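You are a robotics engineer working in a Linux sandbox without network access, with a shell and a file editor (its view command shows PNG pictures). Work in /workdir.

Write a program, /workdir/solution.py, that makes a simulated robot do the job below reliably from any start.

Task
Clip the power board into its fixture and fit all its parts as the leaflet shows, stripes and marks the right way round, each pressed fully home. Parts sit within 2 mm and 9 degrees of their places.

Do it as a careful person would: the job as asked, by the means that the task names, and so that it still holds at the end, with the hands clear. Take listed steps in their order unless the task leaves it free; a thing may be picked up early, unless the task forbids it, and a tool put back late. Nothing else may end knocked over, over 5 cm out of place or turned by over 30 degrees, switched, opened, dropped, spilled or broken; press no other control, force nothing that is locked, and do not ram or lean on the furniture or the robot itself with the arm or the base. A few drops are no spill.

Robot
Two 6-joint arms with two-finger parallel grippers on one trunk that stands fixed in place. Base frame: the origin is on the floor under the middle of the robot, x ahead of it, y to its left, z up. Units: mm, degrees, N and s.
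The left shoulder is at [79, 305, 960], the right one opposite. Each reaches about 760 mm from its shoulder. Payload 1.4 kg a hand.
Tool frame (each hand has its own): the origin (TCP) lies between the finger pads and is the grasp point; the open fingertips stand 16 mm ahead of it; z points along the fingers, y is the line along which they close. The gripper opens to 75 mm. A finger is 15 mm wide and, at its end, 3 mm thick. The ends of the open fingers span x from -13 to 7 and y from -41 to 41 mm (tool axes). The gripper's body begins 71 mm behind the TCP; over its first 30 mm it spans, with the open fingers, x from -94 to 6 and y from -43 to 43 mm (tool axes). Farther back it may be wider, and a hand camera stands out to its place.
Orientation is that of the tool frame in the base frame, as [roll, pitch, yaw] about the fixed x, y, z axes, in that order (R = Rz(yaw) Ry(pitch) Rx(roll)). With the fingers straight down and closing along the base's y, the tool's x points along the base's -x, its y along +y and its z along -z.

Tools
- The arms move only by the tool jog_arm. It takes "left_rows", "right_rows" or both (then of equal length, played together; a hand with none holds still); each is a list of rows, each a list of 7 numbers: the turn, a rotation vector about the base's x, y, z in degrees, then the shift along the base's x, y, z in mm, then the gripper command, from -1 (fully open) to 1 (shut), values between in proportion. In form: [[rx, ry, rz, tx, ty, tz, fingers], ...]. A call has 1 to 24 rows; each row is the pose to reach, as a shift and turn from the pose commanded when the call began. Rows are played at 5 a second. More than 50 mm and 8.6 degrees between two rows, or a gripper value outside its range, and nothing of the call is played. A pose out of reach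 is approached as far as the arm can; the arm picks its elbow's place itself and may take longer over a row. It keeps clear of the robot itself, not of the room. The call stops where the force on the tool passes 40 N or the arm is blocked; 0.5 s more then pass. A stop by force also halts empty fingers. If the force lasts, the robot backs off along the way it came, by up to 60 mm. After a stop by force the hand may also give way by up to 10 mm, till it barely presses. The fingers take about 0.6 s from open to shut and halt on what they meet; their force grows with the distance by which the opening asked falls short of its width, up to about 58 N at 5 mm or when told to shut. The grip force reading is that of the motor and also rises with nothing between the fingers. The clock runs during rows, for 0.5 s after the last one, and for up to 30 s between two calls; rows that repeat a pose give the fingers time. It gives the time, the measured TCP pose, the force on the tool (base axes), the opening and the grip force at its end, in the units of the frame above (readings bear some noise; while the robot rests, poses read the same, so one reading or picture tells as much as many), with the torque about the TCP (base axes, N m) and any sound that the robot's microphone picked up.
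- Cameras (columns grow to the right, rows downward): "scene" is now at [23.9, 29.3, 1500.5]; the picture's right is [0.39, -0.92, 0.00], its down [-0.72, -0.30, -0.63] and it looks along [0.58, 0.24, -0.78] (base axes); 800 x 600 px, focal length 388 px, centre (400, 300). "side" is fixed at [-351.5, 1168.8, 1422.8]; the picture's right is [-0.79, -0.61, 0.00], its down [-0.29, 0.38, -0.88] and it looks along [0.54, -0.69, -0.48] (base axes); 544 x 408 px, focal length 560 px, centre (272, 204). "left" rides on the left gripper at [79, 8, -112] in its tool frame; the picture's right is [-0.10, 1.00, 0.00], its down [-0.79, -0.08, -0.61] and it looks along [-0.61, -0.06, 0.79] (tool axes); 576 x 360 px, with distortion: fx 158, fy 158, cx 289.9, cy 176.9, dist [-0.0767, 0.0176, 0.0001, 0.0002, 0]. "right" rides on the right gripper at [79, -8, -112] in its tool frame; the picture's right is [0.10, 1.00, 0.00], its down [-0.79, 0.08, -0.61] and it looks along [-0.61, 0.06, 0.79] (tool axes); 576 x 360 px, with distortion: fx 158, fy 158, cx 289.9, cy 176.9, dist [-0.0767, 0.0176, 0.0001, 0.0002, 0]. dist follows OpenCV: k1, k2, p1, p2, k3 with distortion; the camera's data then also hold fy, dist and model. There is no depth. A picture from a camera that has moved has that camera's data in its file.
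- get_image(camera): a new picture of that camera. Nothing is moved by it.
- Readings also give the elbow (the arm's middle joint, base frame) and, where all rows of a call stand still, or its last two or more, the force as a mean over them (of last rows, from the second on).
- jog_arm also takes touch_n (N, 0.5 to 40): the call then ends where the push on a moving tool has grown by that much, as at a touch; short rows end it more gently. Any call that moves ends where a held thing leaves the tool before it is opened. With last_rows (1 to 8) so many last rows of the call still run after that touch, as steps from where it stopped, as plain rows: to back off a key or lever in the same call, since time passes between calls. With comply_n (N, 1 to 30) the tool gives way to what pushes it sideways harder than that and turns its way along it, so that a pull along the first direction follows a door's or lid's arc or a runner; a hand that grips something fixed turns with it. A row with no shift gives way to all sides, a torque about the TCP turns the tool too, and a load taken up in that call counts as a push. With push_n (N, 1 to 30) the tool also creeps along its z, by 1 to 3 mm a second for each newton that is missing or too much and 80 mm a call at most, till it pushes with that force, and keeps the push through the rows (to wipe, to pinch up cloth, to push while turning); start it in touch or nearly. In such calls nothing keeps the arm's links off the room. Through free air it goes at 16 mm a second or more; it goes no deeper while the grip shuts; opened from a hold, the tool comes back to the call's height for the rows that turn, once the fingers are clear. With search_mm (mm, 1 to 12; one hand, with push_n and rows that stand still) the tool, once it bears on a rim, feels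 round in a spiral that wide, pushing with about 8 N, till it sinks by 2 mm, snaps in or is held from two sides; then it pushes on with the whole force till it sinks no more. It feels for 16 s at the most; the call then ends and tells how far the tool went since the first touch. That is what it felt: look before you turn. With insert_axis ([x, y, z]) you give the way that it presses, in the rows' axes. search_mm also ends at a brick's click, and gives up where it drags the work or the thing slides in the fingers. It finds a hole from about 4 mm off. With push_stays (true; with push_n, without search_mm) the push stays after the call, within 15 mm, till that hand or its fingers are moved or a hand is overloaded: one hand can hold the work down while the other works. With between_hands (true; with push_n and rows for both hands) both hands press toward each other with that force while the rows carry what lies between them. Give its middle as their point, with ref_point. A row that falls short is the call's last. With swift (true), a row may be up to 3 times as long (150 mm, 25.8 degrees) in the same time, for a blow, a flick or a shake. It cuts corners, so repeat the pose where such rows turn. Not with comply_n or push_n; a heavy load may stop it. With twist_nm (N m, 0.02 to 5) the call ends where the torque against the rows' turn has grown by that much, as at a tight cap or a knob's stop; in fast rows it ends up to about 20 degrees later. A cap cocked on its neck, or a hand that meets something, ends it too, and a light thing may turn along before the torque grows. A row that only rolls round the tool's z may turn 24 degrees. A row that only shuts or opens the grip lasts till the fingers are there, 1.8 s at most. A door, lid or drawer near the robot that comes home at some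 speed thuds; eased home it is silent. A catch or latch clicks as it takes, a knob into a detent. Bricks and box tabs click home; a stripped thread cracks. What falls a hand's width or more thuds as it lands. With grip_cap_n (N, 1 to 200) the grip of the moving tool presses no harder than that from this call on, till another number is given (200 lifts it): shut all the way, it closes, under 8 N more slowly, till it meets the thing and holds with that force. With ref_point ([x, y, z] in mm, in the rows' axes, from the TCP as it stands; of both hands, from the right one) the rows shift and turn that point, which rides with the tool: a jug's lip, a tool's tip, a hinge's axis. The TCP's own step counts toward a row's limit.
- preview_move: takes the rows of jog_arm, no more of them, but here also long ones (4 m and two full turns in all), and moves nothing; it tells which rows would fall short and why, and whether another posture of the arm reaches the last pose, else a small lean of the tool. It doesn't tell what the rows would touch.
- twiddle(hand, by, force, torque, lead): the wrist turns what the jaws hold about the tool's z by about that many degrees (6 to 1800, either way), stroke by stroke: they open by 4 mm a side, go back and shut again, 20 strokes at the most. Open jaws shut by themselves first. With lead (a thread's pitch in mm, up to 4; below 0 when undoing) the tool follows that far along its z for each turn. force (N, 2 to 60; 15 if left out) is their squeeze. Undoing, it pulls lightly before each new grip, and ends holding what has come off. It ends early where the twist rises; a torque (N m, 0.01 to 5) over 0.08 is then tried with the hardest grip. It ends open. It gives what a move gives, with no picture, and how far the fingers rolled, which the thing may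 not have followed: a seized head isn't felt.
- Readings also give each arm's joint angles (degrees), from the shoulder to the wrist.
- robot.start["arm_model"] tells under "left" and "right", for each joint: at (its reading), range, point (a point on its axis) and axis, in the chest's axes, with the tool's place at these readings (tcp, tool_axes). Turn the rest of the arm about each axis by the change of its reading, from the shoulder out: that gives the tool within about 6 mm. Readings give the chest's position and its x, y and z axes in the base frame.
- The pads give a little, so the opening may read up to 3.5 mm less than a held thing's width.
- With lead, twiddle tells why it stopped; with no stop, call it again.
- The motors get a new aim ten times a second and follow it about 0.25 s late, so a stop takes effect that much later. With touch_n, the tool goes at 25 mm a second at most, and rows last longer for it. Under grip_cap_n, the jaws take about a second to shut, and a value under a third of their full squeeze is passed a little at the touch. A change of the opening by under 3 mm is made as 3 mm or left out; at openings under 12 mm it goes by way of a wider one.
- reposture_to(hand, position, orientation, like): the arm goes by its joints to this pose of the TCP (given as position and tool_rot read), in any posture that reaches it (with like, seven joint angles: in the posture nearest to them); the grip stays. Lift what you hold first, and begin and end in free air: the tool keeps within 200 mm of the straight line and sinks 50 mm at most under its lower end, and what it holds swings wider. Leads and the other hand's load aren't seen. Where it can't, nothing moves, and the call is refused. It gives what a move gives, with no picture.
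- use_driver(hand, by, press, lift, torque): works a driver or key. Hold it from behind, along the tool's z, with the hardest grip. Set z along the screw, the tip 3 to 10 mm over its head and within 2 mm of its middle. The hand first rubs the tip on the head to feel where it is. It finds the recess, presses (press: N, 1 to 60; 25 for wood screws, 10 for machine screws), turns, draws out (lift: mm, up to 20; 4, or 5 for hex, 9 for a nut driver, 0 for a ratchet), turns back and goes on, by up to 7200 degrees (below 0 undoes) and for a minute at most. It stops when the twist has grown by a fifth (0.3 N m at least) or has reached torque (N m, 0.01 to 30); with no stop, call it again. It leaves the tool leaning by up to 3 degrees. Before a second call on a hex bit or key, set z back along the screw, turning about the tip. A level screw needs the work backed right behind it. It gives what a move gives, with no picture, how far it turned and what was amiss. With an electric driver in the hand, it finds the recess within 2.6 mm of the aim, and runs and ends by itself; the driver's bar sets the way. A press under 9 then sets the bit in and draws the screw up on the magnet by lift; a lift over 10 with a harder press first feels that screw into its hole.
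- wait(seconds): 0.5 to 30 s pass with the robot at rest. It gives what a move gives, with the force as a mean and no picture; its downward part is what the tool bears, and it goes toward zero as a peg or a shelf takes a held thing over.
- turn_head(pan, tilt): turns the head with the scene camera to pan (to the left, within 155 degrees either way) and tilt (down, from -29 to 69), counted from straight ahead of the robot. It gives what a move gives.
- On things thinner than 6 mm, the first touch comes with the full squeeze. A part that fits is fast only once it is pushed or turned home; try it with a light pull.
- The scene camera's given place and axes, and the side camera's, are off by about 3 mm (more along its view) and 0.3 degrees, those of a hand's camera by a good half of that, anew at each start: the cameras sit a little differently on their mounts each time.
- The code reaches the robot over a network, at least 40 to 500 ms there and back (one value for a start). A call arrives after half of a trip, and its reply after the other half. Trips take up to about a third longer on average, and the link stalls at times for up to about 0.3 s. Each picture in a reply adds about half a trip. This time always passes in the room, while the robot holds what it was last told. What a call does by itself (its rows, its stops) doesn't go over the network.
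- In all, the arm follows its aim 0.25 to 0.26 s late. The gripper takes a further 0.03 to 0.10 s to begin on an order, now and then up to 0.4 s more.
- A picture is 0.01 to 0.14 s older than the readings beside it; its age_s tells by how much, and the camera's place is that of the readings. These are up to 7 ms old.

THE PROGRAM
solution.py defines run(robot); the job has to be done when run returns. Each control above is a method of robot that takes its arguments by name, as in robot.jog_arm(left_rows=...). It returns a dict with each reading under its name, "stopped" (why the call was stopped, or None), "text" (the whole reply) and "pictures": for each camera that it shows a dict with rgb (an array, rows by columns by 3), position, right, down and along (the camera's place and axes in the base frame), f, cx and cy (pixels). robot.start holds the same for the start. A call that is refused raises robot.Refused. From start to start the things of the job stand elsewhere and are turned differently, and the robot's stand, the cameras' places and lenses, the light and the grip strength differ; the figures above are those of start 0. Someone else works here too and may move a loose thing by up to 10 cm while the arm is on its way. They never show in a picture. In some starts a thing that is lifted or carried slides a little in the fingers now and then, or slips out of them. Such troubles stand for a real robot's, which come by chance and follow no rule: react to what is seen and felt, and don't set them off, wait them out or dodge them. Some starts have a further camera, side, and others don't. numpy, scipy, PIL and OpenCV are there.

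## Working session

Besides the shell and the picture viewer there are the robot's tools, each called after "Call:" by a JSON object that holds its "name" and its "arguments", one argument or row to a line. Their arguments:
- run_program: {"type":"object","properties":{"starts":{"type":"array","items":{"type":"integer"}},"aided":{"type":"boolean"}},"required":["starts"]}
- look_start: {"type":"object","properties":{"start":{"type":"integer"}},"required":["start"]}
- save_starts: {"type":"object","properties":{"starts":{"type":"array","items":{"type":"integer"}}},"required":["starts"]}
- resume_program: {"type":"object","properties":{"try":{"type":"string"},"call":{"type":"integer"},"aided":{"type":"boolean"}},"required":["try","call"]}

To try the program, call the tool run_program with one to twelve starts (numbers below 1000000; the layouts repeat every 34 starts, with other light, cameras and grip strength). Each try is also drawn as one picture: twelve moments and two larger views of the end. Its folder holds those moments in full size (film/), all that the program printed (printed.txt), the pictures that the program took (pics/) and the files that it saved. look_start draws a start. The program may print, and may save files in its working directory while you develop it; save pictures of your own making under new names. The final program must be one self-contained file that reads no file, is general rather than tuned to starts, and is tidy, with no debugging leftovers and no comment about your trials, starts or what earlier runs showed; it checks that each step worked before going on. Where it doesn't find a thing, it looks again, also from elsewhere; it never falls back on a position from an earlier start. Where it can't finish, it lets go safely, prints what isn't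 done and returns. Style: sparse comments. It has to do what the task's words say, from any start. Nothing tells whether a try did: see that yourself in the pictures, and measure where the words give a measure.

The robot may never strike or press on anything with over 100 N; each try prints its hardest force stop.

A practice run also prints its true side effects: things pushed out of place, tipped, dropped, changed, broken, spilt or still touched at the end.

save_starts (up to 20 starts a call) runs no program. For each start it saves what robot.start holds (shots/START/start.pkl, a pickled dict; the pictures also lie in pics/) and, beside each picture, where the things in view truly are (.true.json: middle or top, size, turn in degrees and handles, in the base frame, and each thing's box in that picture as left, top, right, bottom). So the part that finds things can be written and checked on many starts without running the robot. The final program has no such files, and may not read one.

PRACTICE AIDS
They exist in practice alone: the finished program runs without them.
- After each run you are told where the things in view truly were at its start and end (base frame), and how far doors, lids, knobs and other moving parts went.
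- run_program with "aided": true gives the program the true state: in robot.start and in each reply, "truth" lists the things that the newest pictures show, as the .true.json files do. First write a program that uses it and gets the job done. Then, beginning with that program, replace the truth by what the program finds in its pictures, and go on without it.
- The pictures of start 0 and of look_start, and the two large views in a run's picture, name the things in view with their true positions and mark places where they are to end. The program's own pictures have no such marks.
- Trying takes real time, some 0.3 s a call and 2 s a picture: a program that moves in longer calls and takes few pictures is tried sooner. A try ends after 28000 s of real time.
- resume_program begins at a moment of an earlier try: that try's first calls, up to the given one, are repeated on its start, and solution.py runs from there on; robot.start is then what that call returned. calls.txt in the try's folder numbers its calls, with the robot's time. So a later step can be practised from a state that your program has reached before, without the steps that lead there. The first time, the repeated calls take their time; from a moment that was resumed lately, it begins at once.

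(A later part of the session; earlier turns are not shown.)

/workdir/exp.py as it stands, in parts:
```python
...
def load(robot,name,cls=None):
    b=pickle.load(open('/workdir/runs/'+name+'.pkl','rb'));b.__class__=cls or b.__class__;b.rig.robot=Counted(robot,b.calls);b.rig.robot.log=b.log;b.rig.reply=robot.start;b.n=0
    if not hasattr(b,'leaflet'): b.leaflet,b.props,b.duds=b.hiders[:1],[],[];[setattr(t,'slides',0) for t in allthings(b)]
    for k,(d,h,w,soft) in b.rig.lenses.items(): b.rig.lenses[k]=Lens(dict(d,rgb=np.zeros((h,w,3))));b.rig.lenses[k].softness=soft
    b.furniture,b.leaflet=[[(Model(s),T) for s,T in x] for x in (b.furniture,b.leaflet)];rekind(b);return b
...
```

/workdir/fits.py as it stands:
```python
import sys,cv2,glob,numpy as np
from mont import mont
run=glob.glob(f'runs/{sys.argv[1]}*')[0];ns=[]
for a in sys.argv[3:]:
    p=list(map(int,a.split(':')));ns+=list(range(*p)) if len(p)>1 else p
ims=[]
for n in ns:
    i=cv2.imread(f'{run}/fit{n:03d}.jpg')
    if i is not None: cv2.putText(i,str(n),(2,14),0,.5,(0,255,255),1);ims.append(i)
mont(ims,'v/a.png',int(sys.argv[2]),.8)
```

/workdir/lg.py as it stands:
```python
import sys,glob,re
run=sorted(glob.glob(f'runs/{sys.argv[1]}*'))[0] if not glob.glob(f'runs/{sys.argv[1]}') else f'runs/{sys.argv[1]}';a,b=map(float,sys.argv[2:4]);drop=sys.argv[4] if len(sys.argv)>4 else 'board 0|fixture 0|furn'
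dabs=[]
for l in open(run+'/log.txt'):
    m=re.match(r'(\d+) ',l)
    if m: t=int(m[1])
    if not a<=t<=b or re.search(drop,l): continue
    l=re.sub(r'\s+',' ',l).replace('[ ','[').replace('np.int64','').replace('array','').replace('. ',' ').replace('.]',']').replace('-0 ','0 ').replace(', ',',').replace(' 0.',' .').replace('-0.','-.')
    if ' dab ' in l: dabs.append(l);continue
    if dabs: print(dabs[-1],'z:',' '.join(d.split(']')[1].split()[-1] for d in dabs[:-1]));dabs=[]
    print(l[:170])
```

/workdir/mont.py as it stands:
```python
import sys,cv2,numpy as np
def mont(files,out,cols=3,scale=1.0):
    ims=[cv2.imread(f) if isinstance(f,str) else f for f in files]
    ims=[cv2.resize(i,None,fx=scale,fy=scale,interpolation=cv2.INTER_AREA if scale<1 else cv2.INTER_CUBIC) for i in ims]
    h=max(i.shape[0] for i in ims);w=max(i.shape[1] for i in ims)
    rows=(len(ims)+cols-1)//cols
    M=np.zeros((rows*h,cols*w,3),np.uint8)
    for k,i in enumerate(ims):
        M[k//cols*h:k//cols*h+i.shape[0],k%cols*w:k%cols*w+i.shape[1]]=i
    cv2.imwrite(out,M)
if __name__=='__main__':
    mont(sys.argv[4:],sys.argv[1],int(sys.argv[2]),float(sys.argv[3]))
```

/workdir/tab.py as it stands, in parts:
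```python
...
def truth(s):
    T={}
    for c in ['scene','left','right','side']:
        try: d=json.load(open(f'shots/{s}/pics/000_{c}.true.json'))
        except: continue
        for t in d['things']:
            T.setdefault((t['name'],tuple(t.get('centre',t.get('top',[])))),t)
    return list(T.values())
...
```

```bash
cd /workdir && python lg.py 040_start24 0 620 'furn|weigh' | cut -c1-110 | awk 'NR<=22 || NR>=48' | head -110
```

```text
0 == 0 find the things call 0 cpu 0 MB 130 
23 see 2 l fixture .78 2372 .83 
29 see 3 l fixture .82 2131 .88 
33 see 4 l fixture .83 2259 .78 
36 see 5 l fixture .82 1866 .73 
41 see 6 l fixture .75 1117 .86 
44 see 7 l fixture .8 1642 .86 
47 see 8 l fixture .77 1860 .83 
60 see 9 r fixture .78 1972 .74 
65 see 10 r fixture .77 1405 .7 
68 see 11 r fixture .78 2229 .84 
72 see 12 r fixture .81 1358 .75 
80 see 13 r fixture .75 1844 .86 
84 see 14 r fixture .5 -114 .53 
86 see 15 r fixture .68 998 .51 
93 ident 16 [525.1 -31 ] relay 920 m0.82 p0.85 | 
109 ident 17 [506.4 41.8] large ca 1208 m0.64 p0.90 | 
109 == 1 empty the fixture call 42 cpu 31 MB 205 
133 see 18 r relay .85 424 .87 [1 -1 0 -1 -1 -2] |T 3 -3 -1 y0 t1 
148 see 19 l relay .91 296 .9 [0 -1 -1 0 0 1] |T 1 -3 -1 y1 t1 
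150 see 20 l relay .87 208 .89 [0 1 0 0 0 0] |T 2 -3 -1 y1 t1 
153 seize left True 12.1 13 [0 .3 0 -.3 0 -.1] 
303 see 42 l board .83 4241 .87 
308 dab 0 [0 0] [-.9 0 -.8] -.0  z: .1
315 see 43 l fixture .66 1412 .84 
315 see 44 l board .82 3815 .88 
315 == 3 shut a clip call 129 cpu 56 MB 257 
320 see 45 l board .84 2359 .81 
331 see 46 l board .8 3675 .89 
331 see 47 l board .59 32 .93 
331 clip (-109,-28) left 89.11 
331 == 4 shut a clip call 137 cpu 57 MB 257 
337 see 48 l board .83 4959 .88 
352 see 49 l board .83 1057 .87 
352 see 50 l board .82 141 .94 
352 clip (-109,28) left 87.75 
352 == 5 shut a clip call 148 cpu 58 MB 257 
363 see 51 r board .16 -2473 .49 
368 TROUBLE the right hand doesn't get to where it should 
373 see 52 r board .32 -1832 .54 
387 see 53 r board .8 3662 .89 
387 see 54 r board .68 43 .93 
387 clip (109,-28) right 87.08 
387 == 6 shut a clip call 169 cpu 60 MB 257 
393 see 55 r board .1 -6121 .28 
406 see 56 r board .63 270 .62 
406 see 57 r board .65 27 .86 
406 clip (109,28) right 89.66 
406 == 7 look round call 178 cpu 60 MB 257 
423 ident 59 [410.2 568.7] large ca 1150 m0.61 p0.86 | 
434 ident 60 [338.7 417.9] choke 1211 m0.89 p0.89 | 
442 ident 61 [351.5 198.8] three-wa 901 m0.83 p0.91 | 
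450 belongs 
450 ident 62 [556.5 145.5] 
458 belongs 
458 ident 63 [556.5 145.5] 
466 ident 64 [348.8 61.3] fuse 751 m0.86 p0.97 | 
475 ident 65 [622.3 -390.9] transfor 1477 m0.89 p0.96 | 
482 ident 66 [384.6 -335 ] regulato 2321 m0.93 p0.95 | 
490 ident 67 [372.9 -124.8] four-way 1566 m0.86 p0.99 | large ca 641 m0.75 p0.87 | 
500 ident 68 [631.9 -119.9] small ca 369 m0.82 p0.80 | 
508 ident 69 [677.1 -143.1] small ca 428 m0.68 p0.80 | 
522 ident 70 [356.7 -37.9] relay 595 m0.86 p0.78 | 
529 ident 71 [469.9 -245.1] header 659 m0.93 p0.95 | fuse 280 m0.84 p0.41 | 
529 == 8 fit the header call 209 cpu 129 MB 257 
538 see 72 r header .76 327 .9 [1 1 -3 4 0 0] |T 0 -2 1 y-1 t1 
542 see 73 r header .93 448 .96 [-1 1 0 0 -1 0] |T 1 -2 1 y-1 t1 
542 plan header 1.04 right ((24),([2.6,0 ,21.3,172.2,0 ,-52.3])) 
549 see 74 r header .87 132 .86 [0 -1 0 0 1 2] |T 0 -1 1 y1 t1 
551 see 75 r header .89 121 .91 [0 0 0 0 0 0] |T 1 -1 1 y1 t1 
554 seize right True 22.8 24 [0 .8 0 .1 0 -.2] 
575 see 76 l board .04 -1019 -.17 
575 see 77 r board .14 -2437 -.21 
575 see 78 l header .83 54 .84 [0 0 0 0 0 0] |T -1 0 0 y1 t0 
575 see 79 r header .87 51 .86 [0 0 0 0 1 0] |T -1 0 0 y1 t1 
575 see 80 r header .85 56 .86 [0 0 0 0 1 0] |T -1 0 0 y1 t1 
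585 see 81 l board .25 -1582 -.11 
585 see 82 l header .82 112 .84 [1 -1 0 0 -1 0] |T -2 0 1 y0 t1 
585 see 83 r header .9 49 .61 [0 0 0 0 0 0] |T -2 0 1 y0 t2 
585 see 84 r header .9 49 .61 [0 0 0 0 0 0] |T -2 0 1 y0 t2 
594 see 85 l board .43 -377 -.04 
594 see 86 r board .3 -445 -.02 
594 see 87 l header .89 282 .97 [0 -1 1 0 0 0] |T -1 0 2 y-1 t0 
594 see 88 r header .63 -2 .86 [0 0 0 0 0 0] |T -1 0 2 y-1 t-1 
594 see 89 r header .59 48 .86 [0 0 0 0 0 0] |T -1 0 2 y-1 t-1 
594 gauged [2.6 .1 20.9 172.4 -.8 -51.6] moved [0.2 0 .4 .2 .1 .5] 
594 plan header .35 inf None 
608 see 90 r board .07 -1754 -.04 
608 see 91 r header .5 24 .9 |T -9 4 4 y1 t-1 
608 see 92 r header .41 -7 .84 |T -9 4 4 y1 t-1 
608 shift 1.8 
611 see 93 r board .06 -1778 -.11 
```

```bash
cd /workdir && rm -f v/*; python fits.py 040_start24 3 51 52 53 55 56 76 86 90 93
```

```text
(no output)
```

View /workdir/v/a.png

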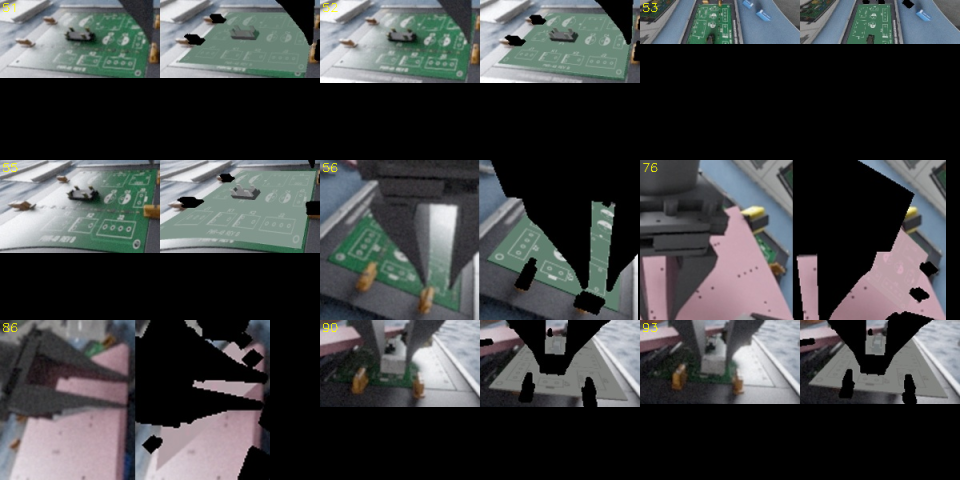

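```bash
cd /workdir && rm -f v/*; ls runs/040_start24/film; python - <<'E'
import cv2,pickle
from mont import mont
ims=[]
for n in (72,75,76,77,86,90):
    d=pickle.load(open(f'runs/040_start24/fit{n:03d}.pkl','rb'));i=cv2.imread('runs/040_start24/'+d['file'])[::-1,::-1].copy();cv2.putText(i,str(n),(2,18),0,.7,(0,255,255),2);ims.append(i)
mont(ims,'v/a.png',2,.9)
E
```

```text
00_0s.png
01_128s.png
02_529s.png
03_1013s.png
04_1488s.png
05_2152s.png
06_3291s.png
07_3929s.png
08_4682s.png
09_5759s.png
10_7292s.png
11_8197s.png
```

View /workdir/v/a.png

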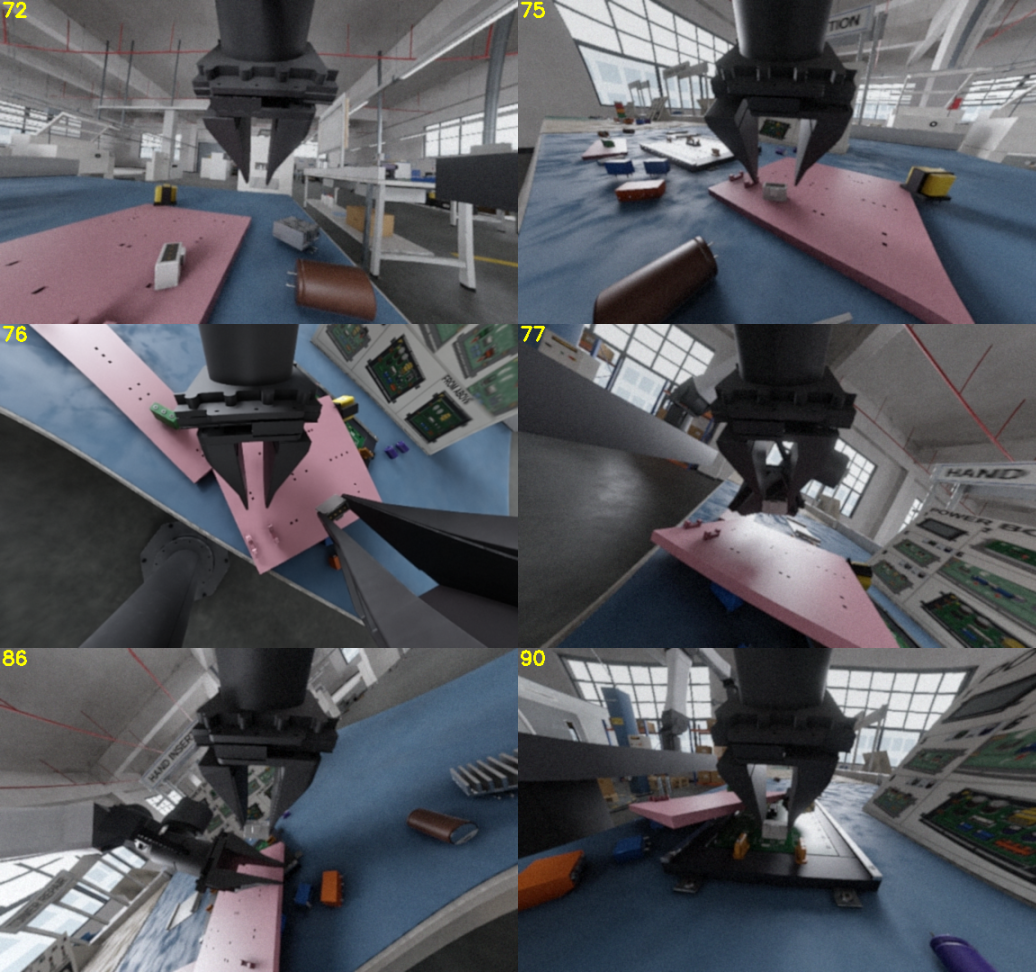

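```bash
cd /workdir && cat tab.py; python - <<'E'
from tab import truth
import numpy as np,json
t=truth(24)
print(type(t)); 
for k in (t if isinstance(t,list) else t.values()): print({a:b for a,b in k.items() if a not in('box',)})
E
```

```text
import json,glob,sys,pickle
def truth(s):
    T={}
    for c in ['scene','left','right','side']:
        try: d=json.load(open(f'shots/{s}/pics/000_{c}.true.json'))
        except: continue
        for t in d['things']:
            T.setdefault((t['name'],tuple(t.get('centre',t.get('top',[])))),t)
    return list(T.values())
if __name__=='__main__':
  for s in map(int,sys.argv[1:]):
    d=pickle.load(open(f'shots/{s}/start.pkl','rb'))
    print('==',s,list(d['pictures']),d['chest position'],d['head pan, tilt'],d['pictures']['scene']['f'],d['pictures']['scene']['rgb'].shape,d['pictures']['scene']['position'], d['pictures']['left']['f'],d['pictures']['left']['rgb'].shape)
    for t in sorted(truth(s),key=lambda t:t['name']):
        print('  ',t['name'],{k:v for k,v in t.items() if k not in('name','box')})
<class 'list'>
{'name': 'power board', 'centre': [548.0, 269.0, 766.0], 'size': [200.0, 130.0, 21.0], 'yaw': -100.0, 'tilt': 6, 'foot_top_z': [744.0, 789.0]}
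{'name': 'signal header', 'centre': [471.0, -248.0, 754.0], 'size': [14.0, 24.0, 20.0], 'yaw': -145.0, 'tilt': 0, 'foot_top_z': [744.0, 764.0]}
{'name': 'small capacitor', 'centre': [684.0, -143.0, 748.0], 'size': [16.0, 16.0, 30.0], 'yaw': -175.0, 'tilt': 90, 'foot_top_z': [738.0, 757.0]}
{'name': 'small capacitor', 'centre': [639.0, -121.0, 748.0], 'size': [16.0, 16.0, 30.0], 'yaw': 177.0, 'tilt': 90, 'foot_top_z': [738.0, 757.0]}
{'name': 'board relay', 'centre': [365.0, -41.0, 753.0], 'size': [29.0, 13.0, 26.0], 'yaw': 137.0, 'tilt': 0, 'foot_top_z': [740.0, 765.0]}
{'name': 'board relay', 'centre': [523.0, -32.0, 754.0], 'size': [29.0, 13.0, 26.0], 'yaw': -55.0, 'tilt': 0, 'foot_top_z': [741.0, 767.0]}
{'name': 'ring choke', 'centre': [343.0, 410.0, 756.0], 'size': [26.0, 18.0, 33.0], 'yaw': -163.0, 'tilt': 0, 'foot_top_z': [740.0, 773.0]}
{'name': 'transformer', 'centre': [607.0, -380.0, 762.0], 'size': [42.0, 35.0, 38.0], 'yaw': 135.0, 'tilt': 1, 'foot_top_z': [742.0, 781.0]}
{'name': 'three-way terminal', 'centre': [354.0, 193.0, 756.0], 'size': [30.0, 14.0, 24.0], 'yaw': 105.0, 'tilt': 0, 'foot_top_z': [744.0, 769.0]}
{'name': 'four-way terminal', 'centre': [377.0, -130.0, 747.0], 'size': [40.0, 14.0, 24.0], 'yaw': 148.0, 'tilt': 90, 'foot_top_z': [740.0, 754.0]}
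{'name': 'large capacitor', 'centre': [417.0, 559.0, 752.0], 'size': [25.0, 25.0, 46.0], 'yaw': -113.0, 'tilt': 90, 'foot_top_z': [740.0, 765.0]}
{'name': 'large capacitor', 'centre': [509.0, 34.0, 754.0], 'size': [25.0, 25.0, 46.0], 'yaw': -176.0, 'tilt': 90, 'foot_top_z': [741.0, 766.0]}
{'name': 'finned regulator', 'centre': [385.0, -334.0, 751.0], 'size': [34.0, 23.0, 44.0], 'yaw': 52.0, 'tilt': 90, 'foot_top_z': [740.0, 763.0]}
{'name': 'cartridge fuse', 'centre': [356.0, 58.0, 745.0], 'size': [38.0, 10.0, 10.0], 'yaw': 33.0, 'tilt': 0, 'foot_top_z': [740.0, 750.0]}
{'name': 'narrow kitting plate', 'centre': [354.0, 232.0, 744.0], 'size': [240.0, 64.0, 9.0], 'yaw': -93.0, 'tilt': 0, 'foot_top_z': [740.0, 749.0]}
{'name': 'front left swing clip', 'centre': [469.0, 145.0, 759.0], 'handles': [[469.0, 145.0, 762.0]], 'moves': 'turns', 'axis': [0.0, 0.0, 1.0], 'pivot': [473.0, 146.0, 752.0], 'now': 0.0, 'shut_open': [0.0, 90.0]}
```

```bash
cd /workdir && python - <<'E'
from tab import truth
import numpy as np,json
for s in range(34):
    T=truth(s);o=[]
    n=0
    for t in T:
        if 'foot_top_z' not in t or any(w in t['name'] for w in('plate','board ','leaflet','rest','stand')) and 'relay' not in t['name'] or t['name']=='power board': continue
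        n+=1
        f=t['foot_top_z'][0]
        if f>=743: o.append(f"{t['name'][:9]}({t['centre'][0]:.0f},{t['centre'][1]:.0f}) f{f:.0f} t{t['tilt']}")
    print(s,n,*o,sep=' | ')
print({t['name'] for s in range(34) for t in truth(s)})
E
cat runs/040_start24/printed.txt | head; ls runs/040_start24 | grep -v "^fit\|^shot\|^state\|^scene\|^odd"
```

```text
0 | 13
1 | 13
2 | 13 | cartridge(347,111) f756 t0
3 | 13
4 | 13 | cartridge(407,-60) f752 t0
5 | 13
6 | 13
7 | 13
8 | 13
9 | 13 | cartridge(495,-292) f749 t0
10 | 13
11 | 13
12 | 13
13 | 13
14 | 13
15 | 13
16 | 13
17 | 13
18 | 13 | cartridge(501,-219) f749 t0
19 | 13
20 | 13
21 | 13 | small cap(605,-161) f743 t0
22 | 13
23 | 13 | cartridge(440,216) f752 t0
24 | 13 | signal he(471,-248) f744 t0 | three-way(354,193) f744 t0
25 | 13 | cartridge(399,-281) f749 t0
26 | 13
27 | 13
28 | 13
29 | 13
30 | 13
31 | 13
32 | 13
33 | 13
{'transformer', 'four-way terminal', 'cartridge fuse', 'back left swing clip', 'large capacitor', 'ring choke', 'back right swing clip', 'wide kitting plate', 'three-way terminal', 'narrow kitting plate', 'power board', 'board relay', 'front right swing clip', 'front left swing clip', 'small capacitor', 'finned regulator', 'signal header'}
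failed fit the fuse
failed fit the choke
failed fit the relay
calls.txt
film
film.png
log.txt
pics
printed.txt
solution.py
```

```bash
cd /workdir && python lg.py 040_start9 0 160 'furn|weigh' | cut -c1-60 | paste - - - | head -14; rm -f v/*; python fits.py 040_start9 3 9:16 23 24
```

```text
0 == 0 find the things call 0 cpu 0 MB 131 	21 see 2 l fixture .79 2322 .67 	27 see 3 l fixture .78 1585 .8 
31 see 4 l fixture .76 2094 .78 	34 see 5 l fixture .75 1203 .69 	37 see 6 l fixture .79 1275 .71 
42 see 7 l fixture .71 2167 .72 	45 see 8 l fixture .85 1922 .75 	55 see 9 r fixture .68 563 .32 
59 see 10 r fixture .31 -1808 .18 	62 see 11 r fixture .6 744 .41 	65 see 12 r fixture .54 207 .45 
70 see 13 r fixture .24 -901 .07 	74 see 14 r fixture .19 -1490 -.72 	76 see 15 r fixture .27 -2564 -.14 
76 TROUBLE the right camera can't make out the fixture 	94 see 17 l fixture .79 2309 .73 	98 see 18 l fixture .85 1580 .69 
102 see 19 l fixture .78 1736 .81 	106 see 20 l fixture .77 2252 .79 	110 see 21 l fixture .77 1198 .71 
112 see 22 l fixture .82 1504 .72 	118 see 23 l fixture .74 2605 .67 	128 see 24 r fixture .28 -1691 .12 
132 see 25 r fixture .57 306 .46 	135 see 26 r fixture .6 620 .42 	138 see 27 r fixture .22 -1125 .18 
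144 see 28 r fixture .59 303 .4 	147 see 29 r fixture .22 -1749 -.36 	150 see 30 r fixture .44 -850 .23 
150 TROUBLE the right camera can't make out the fixture 		
```

View /workdir/v/a.png

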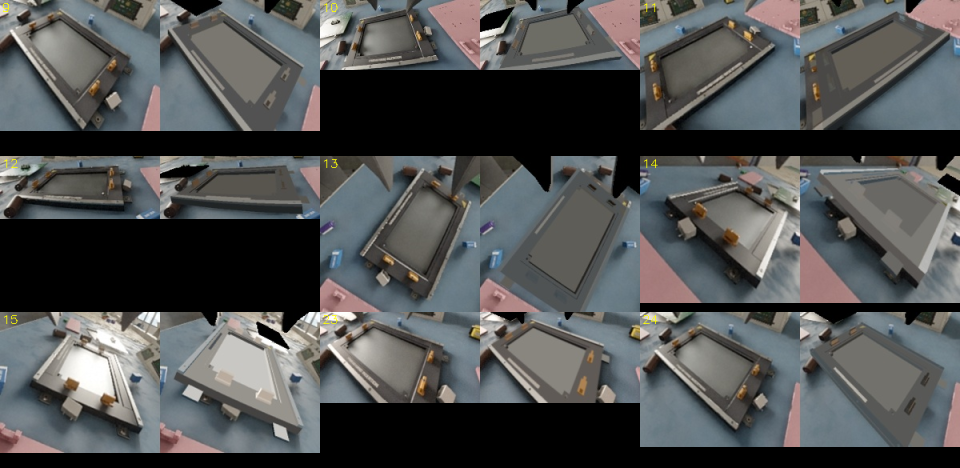

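```bash
cd /workdir && cat src/c_vision.py
```

```text
# ---------------------------------------------------------------- seeing: draw a model, compare it with a picture

def blur(img, sigma):
    return cv2.GaussianBlur(img, (0, 0), sigma).reshape(img.shape)


def grow(mask, n):
    return cv2.dilate(mask.astype(np.uint8), cv2.getStructuringElement(cv2.MORPH_ELLIPSE, (2 * n + 1,) * 2)) > 0


def fill_in(img, known, sigma=1.5):
    """Spreads the known pixels of a picture over the rest."""
    w = known.astype(np.float32)[..., None]
    total, weight = 1e-6 * (img * w).sum((0, 1)) / max(w.sum(), 1), 1e-6
    for s, share in ((sigma, 1.0), (3 * sigma, 0.003)):
        total, weight = total + share * blur(img * w, s), weight + share * blur(w, s)
    return np.where(w > 0, img, total / weight).astype(np.float32)


class Lens:
    def __init__(self, data):
        self.f, self.centre = data["f"], np.array([data["cx"], data["cy"]]) - 0.5
        self.dist = list(data.get("dist", [0.0] * 5))
        self.height, self.width = data["rgb"].shape[:2]
        self.softness = 1.0
        grid = np.stack(np.meshgrid(np.arange(-1, self.width + 1), np.arange(-1, self.height + 1)), -1).astype(float)
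        xy = (grid - self.centre) / self.f
        for _ in range(25 if any(self.dist) else 0):
            xy += 0.7 * (grid - self.pixels(xy)) / self.f
        self.slopes = xy.astype(np.float32)

    def pixels(self, xy):
        k1, k2, p1, p2 = self.dist[:4]
        x, y = xy[..., 0], xy[..., 1]
        r2 = x * x + y * y
        scale = 1 + r2 * (k1 + k2 * r2) + 2 * (p1 * y + p2 * x)
        return np.stack([x * scale + p2 * r2, y * scale + p1 * r2], -1) * self.f + self.centre

    def project(self, P):
        return self.pixels(np.clip(P[..., :2] / np.maximum(P[..., 2:], 1.0), -4, 4))

    def rays(self, box, fine=1):
        u0, v0, u1, v1 = box
        xy = self.slopes[v0:v1 + 2, u0:u1 + 2]
        if fine > 1:
            xy = cv2.resize(xy, None, fx=fine, fy=fine, interpolation=cv2.INTER_LINEAR)
        xy = xy[fine:-fine, fine:-fine]
        return np.dstack([xy, np.ones(xy.shape[:2], np.float32)])

    def window(self, T, solid, pad):
        """The pixels that a solid may cover, with its frame T given in the camera's."""
        P = apply(T, solid.corners)
        if P[:, 2].max() < 5:
            return 0, 0, 0, 0
        if solid.half.max() > 15:
            P = (P[:, None, None] + (P[None, :, None] - P[:, None, None]) * np.linspace(0, 0.5, 5)[:, None]).reshape(-1, 3)
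        uv = self.project(P)
        size = (self.width, self.height)
        lo, hi = np.clip(np.floor(uv.min(0)) - pad, 0, size), np.clip(np.ceil(uv.max(0)) + pad + 1, 0, size)
        return int(lo[0]), int(lo[1]), int(hi[0]), int(hi[1])


@dataclass
class Picture:
    lens: Lens
    rgb: np.ndarray
    camera: np.ndarray
    others: list = field(default_factory=list)

    def project(self, P):
        return self.lens.project(apply(inv(self.camera), P))

    def ray(self, u, v):
        at = np.full((1, 1, 2), (u + 1, v + 1), np.float32)
        return self.camera[:3, :3] @ [*cv2.remap(self.lens.slopes, at, None, cv2.INTER_LINEAR, borderMode=cv2.BORDER_REPLICATE)[0, 0], 1]

    def on_plane(self, uv, point, normal):
        d, eye = self.ray(*uv), self.camera[:3, 3]
        return eye + d * ((point - eye) @ normal) / (d @ normal)


def cast(lens, model, T, box, fine=1):
    """Depth, paint and normal for each ray in a window; T is the model's frame in the camera's."""
    eye = inv(T)[:3, 3].astype(np.float32)
    rays = lens.rays(box, fine) @ T[:3, :3].astype(np.float32)
    D = np.ascontiguousarray(np.moveaxis(rays, 2, 0))
    D[np.abs(D) < 1e-6] = 1e-6
    depth = np.full(D.shape[1:], np.inf, np.float32)
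    which = np.zeros(D.shape[1:], np.int16)
    for k, solid in enumerate(model.solids):
        u0, v0, u1, v1 = lens.window(T, solid, 1) if depth.size > 6000 else box
        cut = np.s_[max(v0 - box[1], 0) * fine:max(v1 - box[1], 0) * fine, max(u0 - box[0], 0) * fine:max(u1 - box[0], 0) * fine]
        d, o, half = D[(slice(None),) + cut], (eye - solid.centre).astype(np.float32), solid.half.astype(np.float32)
        enter, leave = np.float32(1), depth[cut]
        for plane in solid.planes.astype(np.float32):
            toward = np.tensordot(plane[:3], d, 1)
            t = -(plane[:3] @ eye + plane[3]) / toward
            enter, leave = np.where(toward < 0, np.maximum(enter, t), enter), np.where(toward > 0, np.minimum(leave, t), leave)
        for a in range(3) if solid.axis is None else (solid.axis,):
            mid, reach = -o[a] / d[a], half[a] / np.abs(d[a])
            enter, leave = np.maximum(enter, mid - reach), np.minimum(leave, mid + reach)
        if solid.axis is not None:
            a, b = (solid.axis + 1) % 3, (solid.axis + 2) % 3
            dd = d[a] * d[a] + d[b] * d[b]
            mid = -(o[a] * d[a] + o[b] * d[b]) / dd
            reach = np.sqrt(np.maximum(half[a] ** 2 * dd - (o[a] * d[b] - o[b] * d[a]) ** 2, 0)) / dd
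            enter, leave = np.maximum(enter, mid - reach), np.minimum(leave, mid + reach)
        hit = enter < leave
        depth[cut][hit], which[cut][hit] = enter[hit], k
    return depth, which, rays, eye


class Drawing:
    """A model as a camera would see it, split into layers of one paint and one direction each."""

    def __init__(self, lens, model, T, box, fine=2):
        depth, which, rays, eye = cast(lens, model, T, box, fine)
        h, w = depth.shape[0] // fine, depth.shape[1] // fine
        v, u = np.nonzero(np.isfinite(depth))
        k, t = which[v, u], depth[v, u]
        P = eye + rays[v, u] * t[:, None]
        centres, halves, axes, paints = (np.array([getattr(s, n) for s in model.solids], float)[k]
                                         for n in ("centre", "half", "axis", "paint"))
        rel = P - centres
        face = np.argmax(np.abs(rel) - halves, 1)
        N = np.eye(3)[face] * np.sign(rel)
        along = np.arange(3) == axes[:, None]
        curved = along.any(1) & (((np.abs(rel) - halves) * along).sum(1) < -0.01)
        N[curved] = (rel / halves * ~along)[curved]
        for n, solid in enumerate(model.solids):
            if len(solid.planes):
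                N[k == n] = solid.planes[np.argmax(P[k == n] @ solid.planes[:, :3].T + solid.planes[:, 3], 1), :3]
        paints = paints.astype(int)
        if model.marks:
            model.marks(P, N, paints)
        cell = (v // fine) * w + u // fine
        cells, groups, shares = np.repeat(cell, 3), (6 * paints[:, None] + 2 * np.arange(3) + (N < 0)).ravel(), (N * N).ravel()
        used = shares > 1e-3
        cells, groups, shares = cells[used], groups[used], shares[used]
        if model.ink is not None:
            top = (paints == PAINT["resist"]) & (N[:, 2] > 0.9)
            col, row = (P[top, 0] + 100) / INK_STEP, (65 - P[top, 1]) / INK_STEP
            ink = model.ink[np.clip(row.astype(int), 0, model.ink.shape[0] - 1), np.clip(col.astype(int), 0, model.ink.shape[1] - 1)]
            cells, groups, shares = np.r_[cells, cell[top]], np.r_[groups, np.full(len(ink), 6 * PAINT["ink"] + 4)], np.r_[shares, ink]
        present = np.bincount(groups, minlength=1) > 0
        self.groups = np.flatnonzero(present)
        n = max(len(self.groups), 1)
        layers = np.bincount(cells * n + (np.cumsum(present) - 1)[groups], shares, h * w * n) / fine ** 2
        self.layers = layers.reshape(h, w, n).astype(np.float32)
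        count = np.bincount(cell, minlength=h * w).reshape(h, w)
        self.cover = (count / fine ** 2).astype(np.float32)
        self.depth = (np.bincount(cell, t, h * w).reshape(h, w) / np.maximum(count, 1)).astype(np.float32)

    def colours(self, up, ground):
        """Expected colour of each layer, lit from above (up, in the model's frame); bare alloy mirrors the ground."""
        facing = up[self.groups % 6 // 2] * (1 - 2 * (self.groups % 2))
        mirror = (0.8 * (self.groups // 6 == PAINT["alloy"]) * np.clip(1 - 1.5 * facing, 0, 1))[:, None]
        return (COLOURS[self.groups // 6] * (0.68 + 0.32 * facing)[:, None] * (1 - mirror) + 0.85 * mirror * ground).astype(np.float32)


def nearest(picture, box):
    """Depth of the other things in a window."""
    u0, v0, u1, v1 = box
    depth = np.full((v1 - v0, u1 - u0), np.inf, np.float32)
    for model, T in picture.others:
        T = inv(picture.camera) @ T
        a0, b0, a1, b1 = picture.lens.window(T, model.box, 1)
        a0, b0, a1, b1 = max(a0, u0), max(b0, v0), min(a1, u1), min(b1, v1)
        if a0 < a1 and b0 < b1:
            cut = np.s_[b0 - v0:b1 - v0, a0 - u0:a1 - u0]
            depth[cut] = np.minimum(depth[cut], cast(picture.lens, model, T, (a0, b0, a1, b1))[0])
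    return depth


def band(img, weight, scale, wide):
    """What is left of a picture between a fine and a wide blur, from the pixels that count."""
    def mean(s):
        return blur(img * weight, s) / (blur(weight, s) + 1e-4)
    return (mean(scale) if scale > 0.3 else img) - mean(wide)


HUES = (1.6 * np.eye(3) - 0.3).astype(np.float32)


def slope(img, axis):
    return cv2.Sobel(img, -1, 1 - axis, axis, ksize=1, scale=0.5).reshape(img.shape)


class Comparison:
    """A drawing laid over a picture, with its colours adapted to the light."""

    def __init__(self, picture, model, T, scale, fine=2):
        self.lens, self.T = picture.lens, inv(picture.camera) @ T
        self.box = u0, v0, u1, v1 = self.lens.window(self.T, model.box, int(6 + 4 * scale))
        self.count, self.cut = 0, np.s_[v0:v1, u0:u1]
        if u1 - u0 < 8 or v1 - v0 < 8:
            return
        drawing = Drawing(self.lens, model, self.T, self.box, fine)
        inside = drawing.cover > 0
        if inside.sum() < 10:
            return
        self.seen = seen = picture.rgb[self.cut].astype(np.float32)
        depth = fill_in(drawing.depth[..., None], inside)[..., 0]
        free = ~grow(nearest(picture, self.box) < np.where(inside, depth, np.inf), 1 + int(scale > 1))
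        soft = self.lens.softness
        ground = fill_in(seen, free & ~grow(inside, int(round(1 + soft + 1.5 * scale))), 1.5 + scale)
        layers, cover = blur(drawing.layers, soft), blur(drawing.cover, soft)[..., None]
        behind = ground * (1 - cover)
        region = free & (cover[..., 0] > 0.02)
        self.visible = (free & inside).sum() / inside.sum()
        if region.sum() < 10:
            return
        A, b, usual = layers[region], (seen - behind)[region], drawing.colours(T[2, :3], ground[region].mean(0))
        guess = A @ usual
        usual *= np.clip((guess * b).sum() / (guess * guess).sum(), 0.5, 1.7)
        tie = (25 / LEEWAY[drawing.groups // 6]) ** 2 + (0.02 + 0.7 * scale ** 2) * (A * A).sum(0)
        self.tints = np.linalg.solve(A.T @ A + np.diag(tie), A.T @ b + tie[:, None] * usual).astype(np.float32)
        self.drawn = behind + layers @ self.tints
        self.expected = behind + layers @ usual
        self.free, self.region, self.ground, self.groups = free, region, ground, drawing.groups

        weight, wide = free.astype(np.float32)[..., None], 2.2 + 2 * scale
        self.target, source = band(seen @ HUES, weight, scale, wide), band(self.drawn @ HUES, weight, scale, wide)
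        own = layers @ self.tints
        gx, gy = (band((slope(own, k) - ground * slope(cover, k)) @ HUES, weight, scale, wide) for k in (0, 1))
        strength = (gx * gx + gy * gy).sum(2)
        use = grow(inside, int(2 + scale)) & ~grow(~free, 1)
        use[:2], use[-2:], use[:, :2], use[:, -2:] = False, False, False, False
        self.use, self.weight, self.wide = use, weight, wide
        self.trust = use * (1 - np.minimum((layers @ GLITTER[drawing.groups // 6]) ** 2, 0.87))
        if scale > 1.5:
            use = use & (np.add(*np.indices(use.shape)) % 2 == 0) & (np.arange(u1 - u0) % int(scale) == 0)
        if use.sum() > 3000:
            use = use & (strength > np.partition(strength[use], -3000)[-3000])
        v, u = np.nonzero(use)
        self.count = len(u)
        self.points = apply(inv(self.T), self.lens.rays(self.box)[v, u] * depth[v, u, None])
        self.source, self.slope = source[v, u], np.stack([gx[v, u], gy[v, u]], -1)
        self.whole, self.shares = source, self.trust[v, u]

    def sample(self, T):
        uv = (self.lens.project(apply(T, self.points)) - self.box[:2]).astype(np.float32)
        return cv2.remap(self.target, uv[None, :, 0], uv[None, :, 1], cv2.INTER_CUBIC, borderMode=cv2.BORDER_REPLICATE)[0]

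    def refine(self, prior, information, rounds=5):
        """Moves the model to fit; prior is its expected frame in the camera's."""
        T = self.T
        base = self.lens.project(apply(T, self.points))
        steps = np.r_[[0.05] * 3, [0.001] * 3]
        flow = np.stack([self.lens.project(apply(T @ twist(d), self.points)) - base for d in np.diag(steps)], -1) / steps
        J = np.einsum("ncu,nup->ncp", self.slope, flow)
        contrast = (self.slope ** 2).sum((1, 2))
        level = 0.5 * np.percentile(contrast, 80) + 4
        for _ in range(rounds):
            r = self.sample(T) - self.source
            miss = (r * r).sum(1)
            w = self.shares / (contrast + level) / (1 + miss / (2.5 * np.median(miss) + 0.3 * contrast + 10))
            w *= min(1.0, 600 / len(w)) ** 0.5 / 0.6
            Jw = (J * w[:, None, None]).reshape(-1, 6)
            H = Jw.T @ J.reshape(-1, 6)
            step = -np.linalg.solve(H + information, Jw.T @ r.ravel() + information @ untwist(inv(prior) @ T))
            T = T @ twist(step)
        return T, H

    def verdict(self):
        """How well the edges match, how much they explain, and how much better than bare ground the colours do."""
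        seen, drawn, expected = (band(img @ HUES, self.weight, 0.7, self.wide) for img in (self.seen, self.drawn, self.expected))
        ab, aa, bb = (((a * b).sum(2) * self.trust).sum() for a, b in ((seen, drawn), (seen, seen), (drawn, drawn)))
        self.gains = self.trust * sum((2 * squash(seen) * squash(img) - squash(img) ** 2).sum(2) for img in (drawn, expected)) / 2
        seen, expected, ground = (shades(blur(img, 1)) for img in (self.seen, self.expected, self.ground))
        miss, *bare = ((((a - b) ** 2).sum(2) * self.trust)[self.region].sum() for a, b in ((seen, expected), (seen, ground), (expected, ground)))
        return ab / math.sqrt(aa * bb + 1e-6), self.gains.sum(), 1 - (miss + 1) / (max(bare) + 1)


@dataclass
class Estimate:
    T: np.ndarray
    cov: np.ndarray
    match: float = 0.0
    gain: float = 0.0
    presence: float = 0.0
    last: Comparison = None


def fit(picture, model, T, cov, scales=(1.5, 0.7, 0, 0), start=None):
    """The pose of a model that best explains a picture, given a pose T that is known with covariance cov."""
    information, prior = np.linalg.inv(cov), inv(picture.camera) @ T
    result = Estimate(T if start is None else start, cov)
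    for scale in scales:
        comparison = Comparison(picture, model, result.T, scale, 1 if scale > 1 else 2)
        if comparison.count < 12:
            return Estimate(T, cov)
        found, H = comparison.refine(prior, information)
        result = Estimate(picture.camera @ found, np.linalg.inv(H + information))
    return Estimate(result.T, result.cov, *comparison.verdict(), comparison)


def squash(img):
    return img / np.sqrt((img * img).sum(2, keepdims=True) + 150)


def shades(rgb):
    """Two channels of hue, which light and shadow leave alone, and a weak one of brightness."""
    r, g, b = np.moveaxis(np.asarray(rgb, np.float32), -1, 0)
    total = np.maximum(r + g + b, 0) + 45
    return np.stack([230 * (r - g) / total, 135 * (r + g - 2 * b) / total, 32 * np.log(total)], -1)


def correlate(img, template):
    return cv2.matchTemplate(img, template.astype(np.float32), cv2.TM_CCORR)


class Search:
    """Tries many poses of a thing around one place in a picture."""

    def __init__(self, picture, place, size, reach, normal=UP):
        self.picture, self.lens, self.normal = picture, picture.lens, normal
        centre = apply(inv(picture.camera), place)
        self.box = u0, v0, u1, v1 = self.lens.window(pose(None, centre), Solid("black", *[size + reach] * 2, min(size / 3, 15)), 6)
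        self.usable = min(u1 - u0, v1 - v0) > 16
        if not self.usable:
            return
        per_mm = self.lens.f / centre[2]
        self.scale = np.clip(min(0.05 * size, 4) * per_mm, 0.4, 4)
        self.reach = int(reach * per_mm) + 1
        self.seen = seen = picture.rgb[v0:v1, u0:u1].astype(np.float32)
        free = ~grow(nearest(picture, self.box) < centre[2] + size / 2, 1)
        self.ground = np.median(seen[free] if free.any() else seen.reshape(-1, 3), 0)
        self.light = np.clip(self.ground.sum() / 280, 0.6, 1.2)
        free = free.astype(np.float32)[..., None]
        self.wide = 2.2 + 2 * self.scale
        self.pad = int(size * per_mm)
        self.target = np.pad(squash(band(shades(seen), free, self.scale, self.wide)) * free, [[self.pad], [self.pad], [0]])
        self.free = np.pad(free[..., 0], self.pad)

    def gains(self, drawing, up, cut):
        drawn = drawing.layers @ drawing.colours(up, self.ground / self.light) * self.light + (1 - drawing.cover[..., None]) * self.ground
        drawn = shades(blur(drawn, self.lens.softness))
        template = squash(blur(drawn, self.scale) - blur(drawn, self.wide))
        template *= (grow(drawing.cover > 0, 2) * (1 - np.minimum(blur(drawing.layers @ GLITTER[drawing.groups // 6], 1.5), 0.8)))[..., None]
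        return 2 * correlate(self.target[cut], template) - 0.8 * correlate(self.free[cut], (template * template).sum(2))

    def score(self, model, T):
        """How much of the picture the model explains near T, and the pose shifted along the plane to where it does."""
        C = inv(self.picture.camera) @ T
        box = u0, v0, u1, v1 = self.lens.window(C, model.box, int(self.wide))
        corner, size = np.array([u0 - self.box[0], v0 - self.box[1]]) + self.pad, np.array([u1 - u0, v1 - v0])
        lo, hi = np.maximum(corner - self.reach, 0), np.minimum(corner + size + self.reach, self.free.shape[::-1])
        cut = np.s_[lo[1]:hi[1], lo[0]:hi[0]]
        if size.min() < 6 or (hi - lo < size).any():
            return -1e9, T
        drawing = Drawing(self.lens, model, C, box, 1)
        if not len(drawing.groups):
            return -1e9, T
        _, best, _, spot = cv2.minMaxLoc(self.gains(drawing, T[2, :3], cut))
        middle = apply(T, model.middle)
        uv = self.picture.project(middle) + spot + lo - corner
        return best, shifted(T, self.picture.on_plane(uv, middle, self.normal) - middle)

    def climb(self, model, gain, T, axes):
        """Turns a pose about some of the world's axes as long as that helps."""
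        for step in rad((12, 12, 6)):
            for axis in axes:
                tries = [self.score(model, turned(T, about(axis, a), apply(T, model.middle))) for a in (-step, step)]
                gain, T = max([(gain, T)] + tries, key=lambda g: g[0])
        return gain, T

    def best(self, model, poses, keep, least=0):
        """The best poses that differ from each other."""
        found = []
        for gain, T in sorted((self.score(model, T) for T in poses) if self.usable else [], key=lambda g: -g[0]):
            if gain > least and len(found) < keep and all(angle(T, other) > 35 for _, other in found):
                found.append((gain, T))
        return found


def unlike(seen, colour):
    """From 0 where shades are those of a colour in light, shadow or glare, to 1 where they are far from it."""
    least = np.float32(1)
    for light, glare in itertools.product((0.3, 0.45, 0.65, 0.9, 1.25), (0, 15, 45)):
        tone = shades(light * colour + glare)
        least = np.minimum(least, ((seen - tone) ** 2).sum(-1) / (17 + 0.25 * norm(tone[:2])) ** 2 + glare / 120)
    return least


class Sieve(Search):
    """A search for small parts, which also counts the area that has their colours rather than the ground's."""

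    def __init__(self, picture, place, reach, flats, on_table):
        super().__init__(picture, place, 30, reach)
        if not self.usable:
            return
        self.hues, self.known = shades(blur(self.seen, 0.8)), {}
        rays, eye = self.lens.rays(self.box) @ picture.camera[:3, :3].T, picture.camera[:3, 3]
        spots = eye + rays * (place[2] - eye[2]) / np.minimum(rays[..., 2:], -0.01)
        bare = on_table(spots.reshape(-1, 3)).reshape(rays.shape[:2]) & ~grow(np.isfinite(nearest(picture, self.box)), 3)
        self.strange = unlike(self.hues, COLOURS[PAINT["table"]]) * bare
        around = shades(cv2.medianBlur(self.seen.astype(np.uint8), 2 * min(int(1.35 * self.pad), 100) + 1))
        self.strange = np.minimum(self.strange, ((self.hues - around) ** 2).sum(2) / 13 ** 2)
        for model, T in flats:
            for paint in {solid.paint for solid in model.solids if solid.half.max() > 5}:
                piece = Model([solid for solid in model.solids if solid.paint == paint])
                cover = grow(np.isfinite(nearest(replace(picture, others=[(piece, T)]), self.box)), self.pad // 4)
                self.strange[cover] = np.minimum(self.strange[cover], unlike(self.hues[cover], COLOURS[paint]))

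    def evidence(self, paint):
        if paint not in self.known:
            favour = 0.6 * self.strange if paint == PAINT["chrome"] else self.strange - unlike(self.hues, COLOURS[paint])
            self.known[paint] = np.pad(favour, self.pad) * self.free
        return self.known[paint]

    def gains(self, drawing, up, cut):
        total, ring = 0.5 * super().gains(drawing, up, cut), grow(drawing.cover > 0, 5) & ~grow(drawing.cover > 0, 1)
        for paint in np.unique(drawing.groups // 6):
            layer = drawing.layers[..., drawing.groups // 6 == paint].sum(2)
            if (share := layer.sum() / drawing.cover.sum()) > 0.04:
                total += correlate(self.evidence(paint)[cut], layer)
            if share > 0.3:
                total -= correlate(self.evidence(paint)[cut].clip(0), share * ring)
        return total


def lying(rests, place, level, step=20):
    """Poses of a thing at rest on a level."""
    return [pose(rz(yaw), [*place[:2], level]) @ rest for rest in rests for yaw in rad(np.arange(0, 360, step))]
```

```bash
cd /workdir && python lg.py 040_start13 0 1600 'furn|weigh|fixture' | cut -c1-90 | sed -n '/== 2/,$p' | head -8; python - <<'E'
from tab import truth
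import math
for s in range(34):
    for t in truth(s):
        if t['name']=='power board':
            x,y,z=t['centre'];r=min(math.hypot(x-60,y-300*k) for k in(1,-1))
            if r>590: print(s,t['centre'],t['yaw'],t['tilt'],int(r))
E
grep -n "choke" runs/040_start3/log.txt | grep -v "see" | head -12 | cut -c1-140; cat src/e_grasps.py
```

```text
208 == 2 lay the board in call 92 cpu 56 MB 215 
214 see 38 l board .84 1737 .84 
214 plan board inf None None 
214 TROUBLE no hand can get at the board 
219 see 39 l board .76 1151 .65 
219 plan board inf None None 
219 TROUBLE no hand can get at the board 
222 see 40 l board .87 1165 .84 
13 [715.0, 42.0, 765.0] 77.0 13 703
16 [720.0, 242.0, 767.0] -144.0 0 662
110:378 ident 73 [367.6 193.4] choke 527 m0.83 p0.84 | header 210 m0.69 p0.67 |
258:803 == 10 fit the choke call 387 cpu 185 MB 264
260:806 plan choke 0.37 left (np.int64(15), array([  1.9,   0. ,  24.5, 180. ,   0. ,  -3.1]))
264:815 plan choke 0.38 left (np.int64(15), array([  3.3,   0. ,  24.9, 178.4,   0. , -24.1]))
268:823 plan choke 0.37 left (np.int64(15), array([  1.9,   0. ,  24.5, 180. ,   0. ,  -3.1]))
272:832 plan choke 0.37 left (np.int64(15), array([  1.9,   0. ,  24.5, 180. ,   0. ,  -3.1]))
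276:840 TROUBLE there is no good grasp on the choke
278:845 plan choke 0.37 left (np.int64(15), array([  1.9,   0. ,  24.5, 180. ,   0. ,  -3.1]))
282:854 plan choke 0.37 left (np.int64(15), array([  2.7,   0. ,  25.4, 179.2,   0. , -17. ]))
286:862 plan choke 0.37 left (np.int64(15), array([  1.9,   0. ,  24.5, 180. ,   0. ,  -3.1]))
290:870 plan choke 0.37 left (np.int64(15), array([  1.9,   0. ,  24.5, 180. ,   0. ,  -3.1]))
294:878 TROUBLE there is no good grasp on the choke


# ---------------------------------------------------------------- room and grasps

def clearance(poses, balls, obstacles, most=30.0):
    """How far balls that ride on each of some poses stay from the obstacles, up to a most."""
    P = apply(poses, balls[:, :3]).reshape(-1, 3).astype(np.float32)
    radii = np.tile(balls[:, 3], len(poses))
    gaps = np.full(len(P), most)
    for model, T in obstacles:
        Q = apply(inv(T), P)
        close = np.flatnonzero((np.abs(Q - model.box.centre) - model.box.half).max(1) - radii < gaps)
        if len(close):
            gaps[close] = np.minimum(gaps[close], model.distance(Q[close]) - radii[close])
    return gaps.reshape(len(poses), -1).min(1) if len(poses) else gaps


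def height(poses, balls):
    return (poses[:, 2, :3] @ balls[:, :3].T - balls[:, 3]).min(1) + poses[:, 2, 3] - TABLE


def apart(hand, q, other):
    """Room between the arms' links, at joint angles of one and of the other."""
    gaps = norm(limbs(hand, q)[..., None, :] - limbs(OTHER[hand], other)[..., None, :, :], axis=-1) - 85
    gaps[..., -2:, -2:] = np.inf
    return gaps.min((-1, -2))


def rim(model, T):
    """Small balls on the edges of a thing."""
    P = np.concatenate([model.hull[::len(model.hull) // 24 + 1], model.box.corners * 0.5 + model.middle * 0.5])
    if model.box.half.max() > 50:
        P = np.concatenate([P, [(x, y, -0.8) for x in np.linspace(-100, 100, 11) for y in np.linspace(-65, 65, 8)]])
    return np.c_[apply(T, P), np.zeros(len(P))]


@dataclass
class Grasps:
    """Tool poses in a part's frame, the part's width there, and what each costs."""
    T: np.ndarray
    width: np.ndarray
    cost: np.ndarray

    def __getitem__(self, which):
        return Grasps(self.T[which], self.width[which], self.cost[which])

    def __len__(self):
        return len(self.T)

    def plus(self, cost):
        """These grasps with a further cost, the cheapest first, without the impossible ones."""
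        total = self.cost + cost
        return Grasps(self.T, self.width, total)[np.argsort(total)[:np.isfinite(total).sum()]]

    def sample(self, n):
        return self[draw(self.cost, n)]

    @staticmethod
    def join(sets):
        return Grasps(*(np.concatenate([getattr(s, name) for s in sets]) for name in ("T", "width", "cost")))


CHANCE = np.random.default_rng(0)


def draw(costs, n):
    """Which n to look into: mostly cheap ones."""
    return np.argsort(costs - 0.3 * CHANCE.gumbel(size=len(costs)))[:n]


def tight(gap, least):
    return np.where(gap > least, (2.2 / np.maximum(gap - least + 1.5, 1)) ** 2, np.inf)


def together(hand, givers, takers):
    """The cost of both grippers being on a part, for each pair of grasps."""
    rel = inv(givers.T)[:, None] @ takers.T
    gaps = np.where(rel[..., 2, 2] < 0.6, 8.0, -1.0)
    for a, b in itertools.product(np.unique(givers.width), np.unique(takers.width)):
        for own, other, count in ((a, b + 10, 16), (a + 6, b, 16), (a, b + 10, None), (a + 6, b, None)):
            which = (gaps > 3) & (givers.width == a)[:, None] & (takers.width == b)
            room = clearance(rel[which], bulk(OTHER[hand], other)[:count], [(gripper(hand, own), np.eye(4))], 8.0)
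            gaps[which] = np.minimum(gaps[which], room)
    return tight(gaps, 3)


def weakness(kind, face, T):
    """From 0 for a full grip to over 1 for one that can't be trusted."""
    u, v = (face.across + 1) % 3, (face.across + 2) % 3
    steps = np.linspace(-0.92, 0.92, 12)
    spots = np.tile(face.centre, (144, 1))
    spots[:, [u, v]] += np.array(list(itertools.product(steps, steps))) * face.half[[u, v]]
    x, _, z = np.moveaxis(apply(inv(T), spots), -1, 0)
    touch = (z < 16) & (z > -4) & (x < EDGE) & (x > FINGER[0][1] + 0.9 * (z - 16))
    count = touch.sum(1) + 1e-6
    centre = touch @ spots / count[:, None]
    reach = np.sqrt(np.maximum(touch @ (spots * spots).sum(1) / count - (centre * centre).sum(1), 1e-6))
    narrow = min(face.half[u], face.half[v])
    area = count / 36 * face.half[u] * face.half[v] * max(3.5 / narrow, 1)
    off = norm((centre - kind.model.middle)[:, [k for k in (u, v) if k != 2]], axis=1) * (kind is not BOARD)
    return (2.0 / reach) ** 2 + (35 / area) ** 2 + (off / 9) ** 2


@lru_cache(None)
def grasps(kind, rough=False):
    """Ways to hold a part; the rough ones, end to end, only serve to move it on the table."""
    sets = []
    for face in (kind.ends, *kind.makeshift) if rough else kind.pinches:
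        a, u, v = face.across, (face.across + 1) % 3, (face.across + 2) % 3
        n = 12000 if kind.axis is None else 60000
        turn, flip = CHANCE.uniform(0, 2 * math.pi, n), CHANCE.choice((-1, 1), n)
        y, z = flip[:, None] * np.eye(3)[a], np.outer(np.cos(turn), np.eye(3)[u]) + np.outer(np.sin(turn), np.eye(3)[v])
        x = np.cross(y, z)
        tip = face.centre + CHANCE.uniform(-1, 1, (n, 3)) * np.maximum(face.half, 7) * (np.arange(3) != a)
        T, width = pose(np.stack([x, y, z], -1), tip - 16 * z - 0.75 * x), round(2 * face.half[a])
        cost = np.concatenate([weakness(kind, face, some) for some in np.array_split(T, n // 3000)])
        found = Grasps(T, np.full(n, width), cost + rough)[(cost < 1.3) & (((tip - face.centre) * z).sum(1) < 9)]
        found = found[np.concatenate([clearance(some, bulk("left", width), [(kind.model, np.eye(4))], 1.0) > -1.2
                                      for some in np.array_split(found.T, n // 3000)])]
        if kind.axis is not None:
            found.T = pose(about(kind.axis, CHANCE.uniform(0, math.pi, len(found)))) @ found.T
        sets.append(found)
    return Grasps.join(sets)
```

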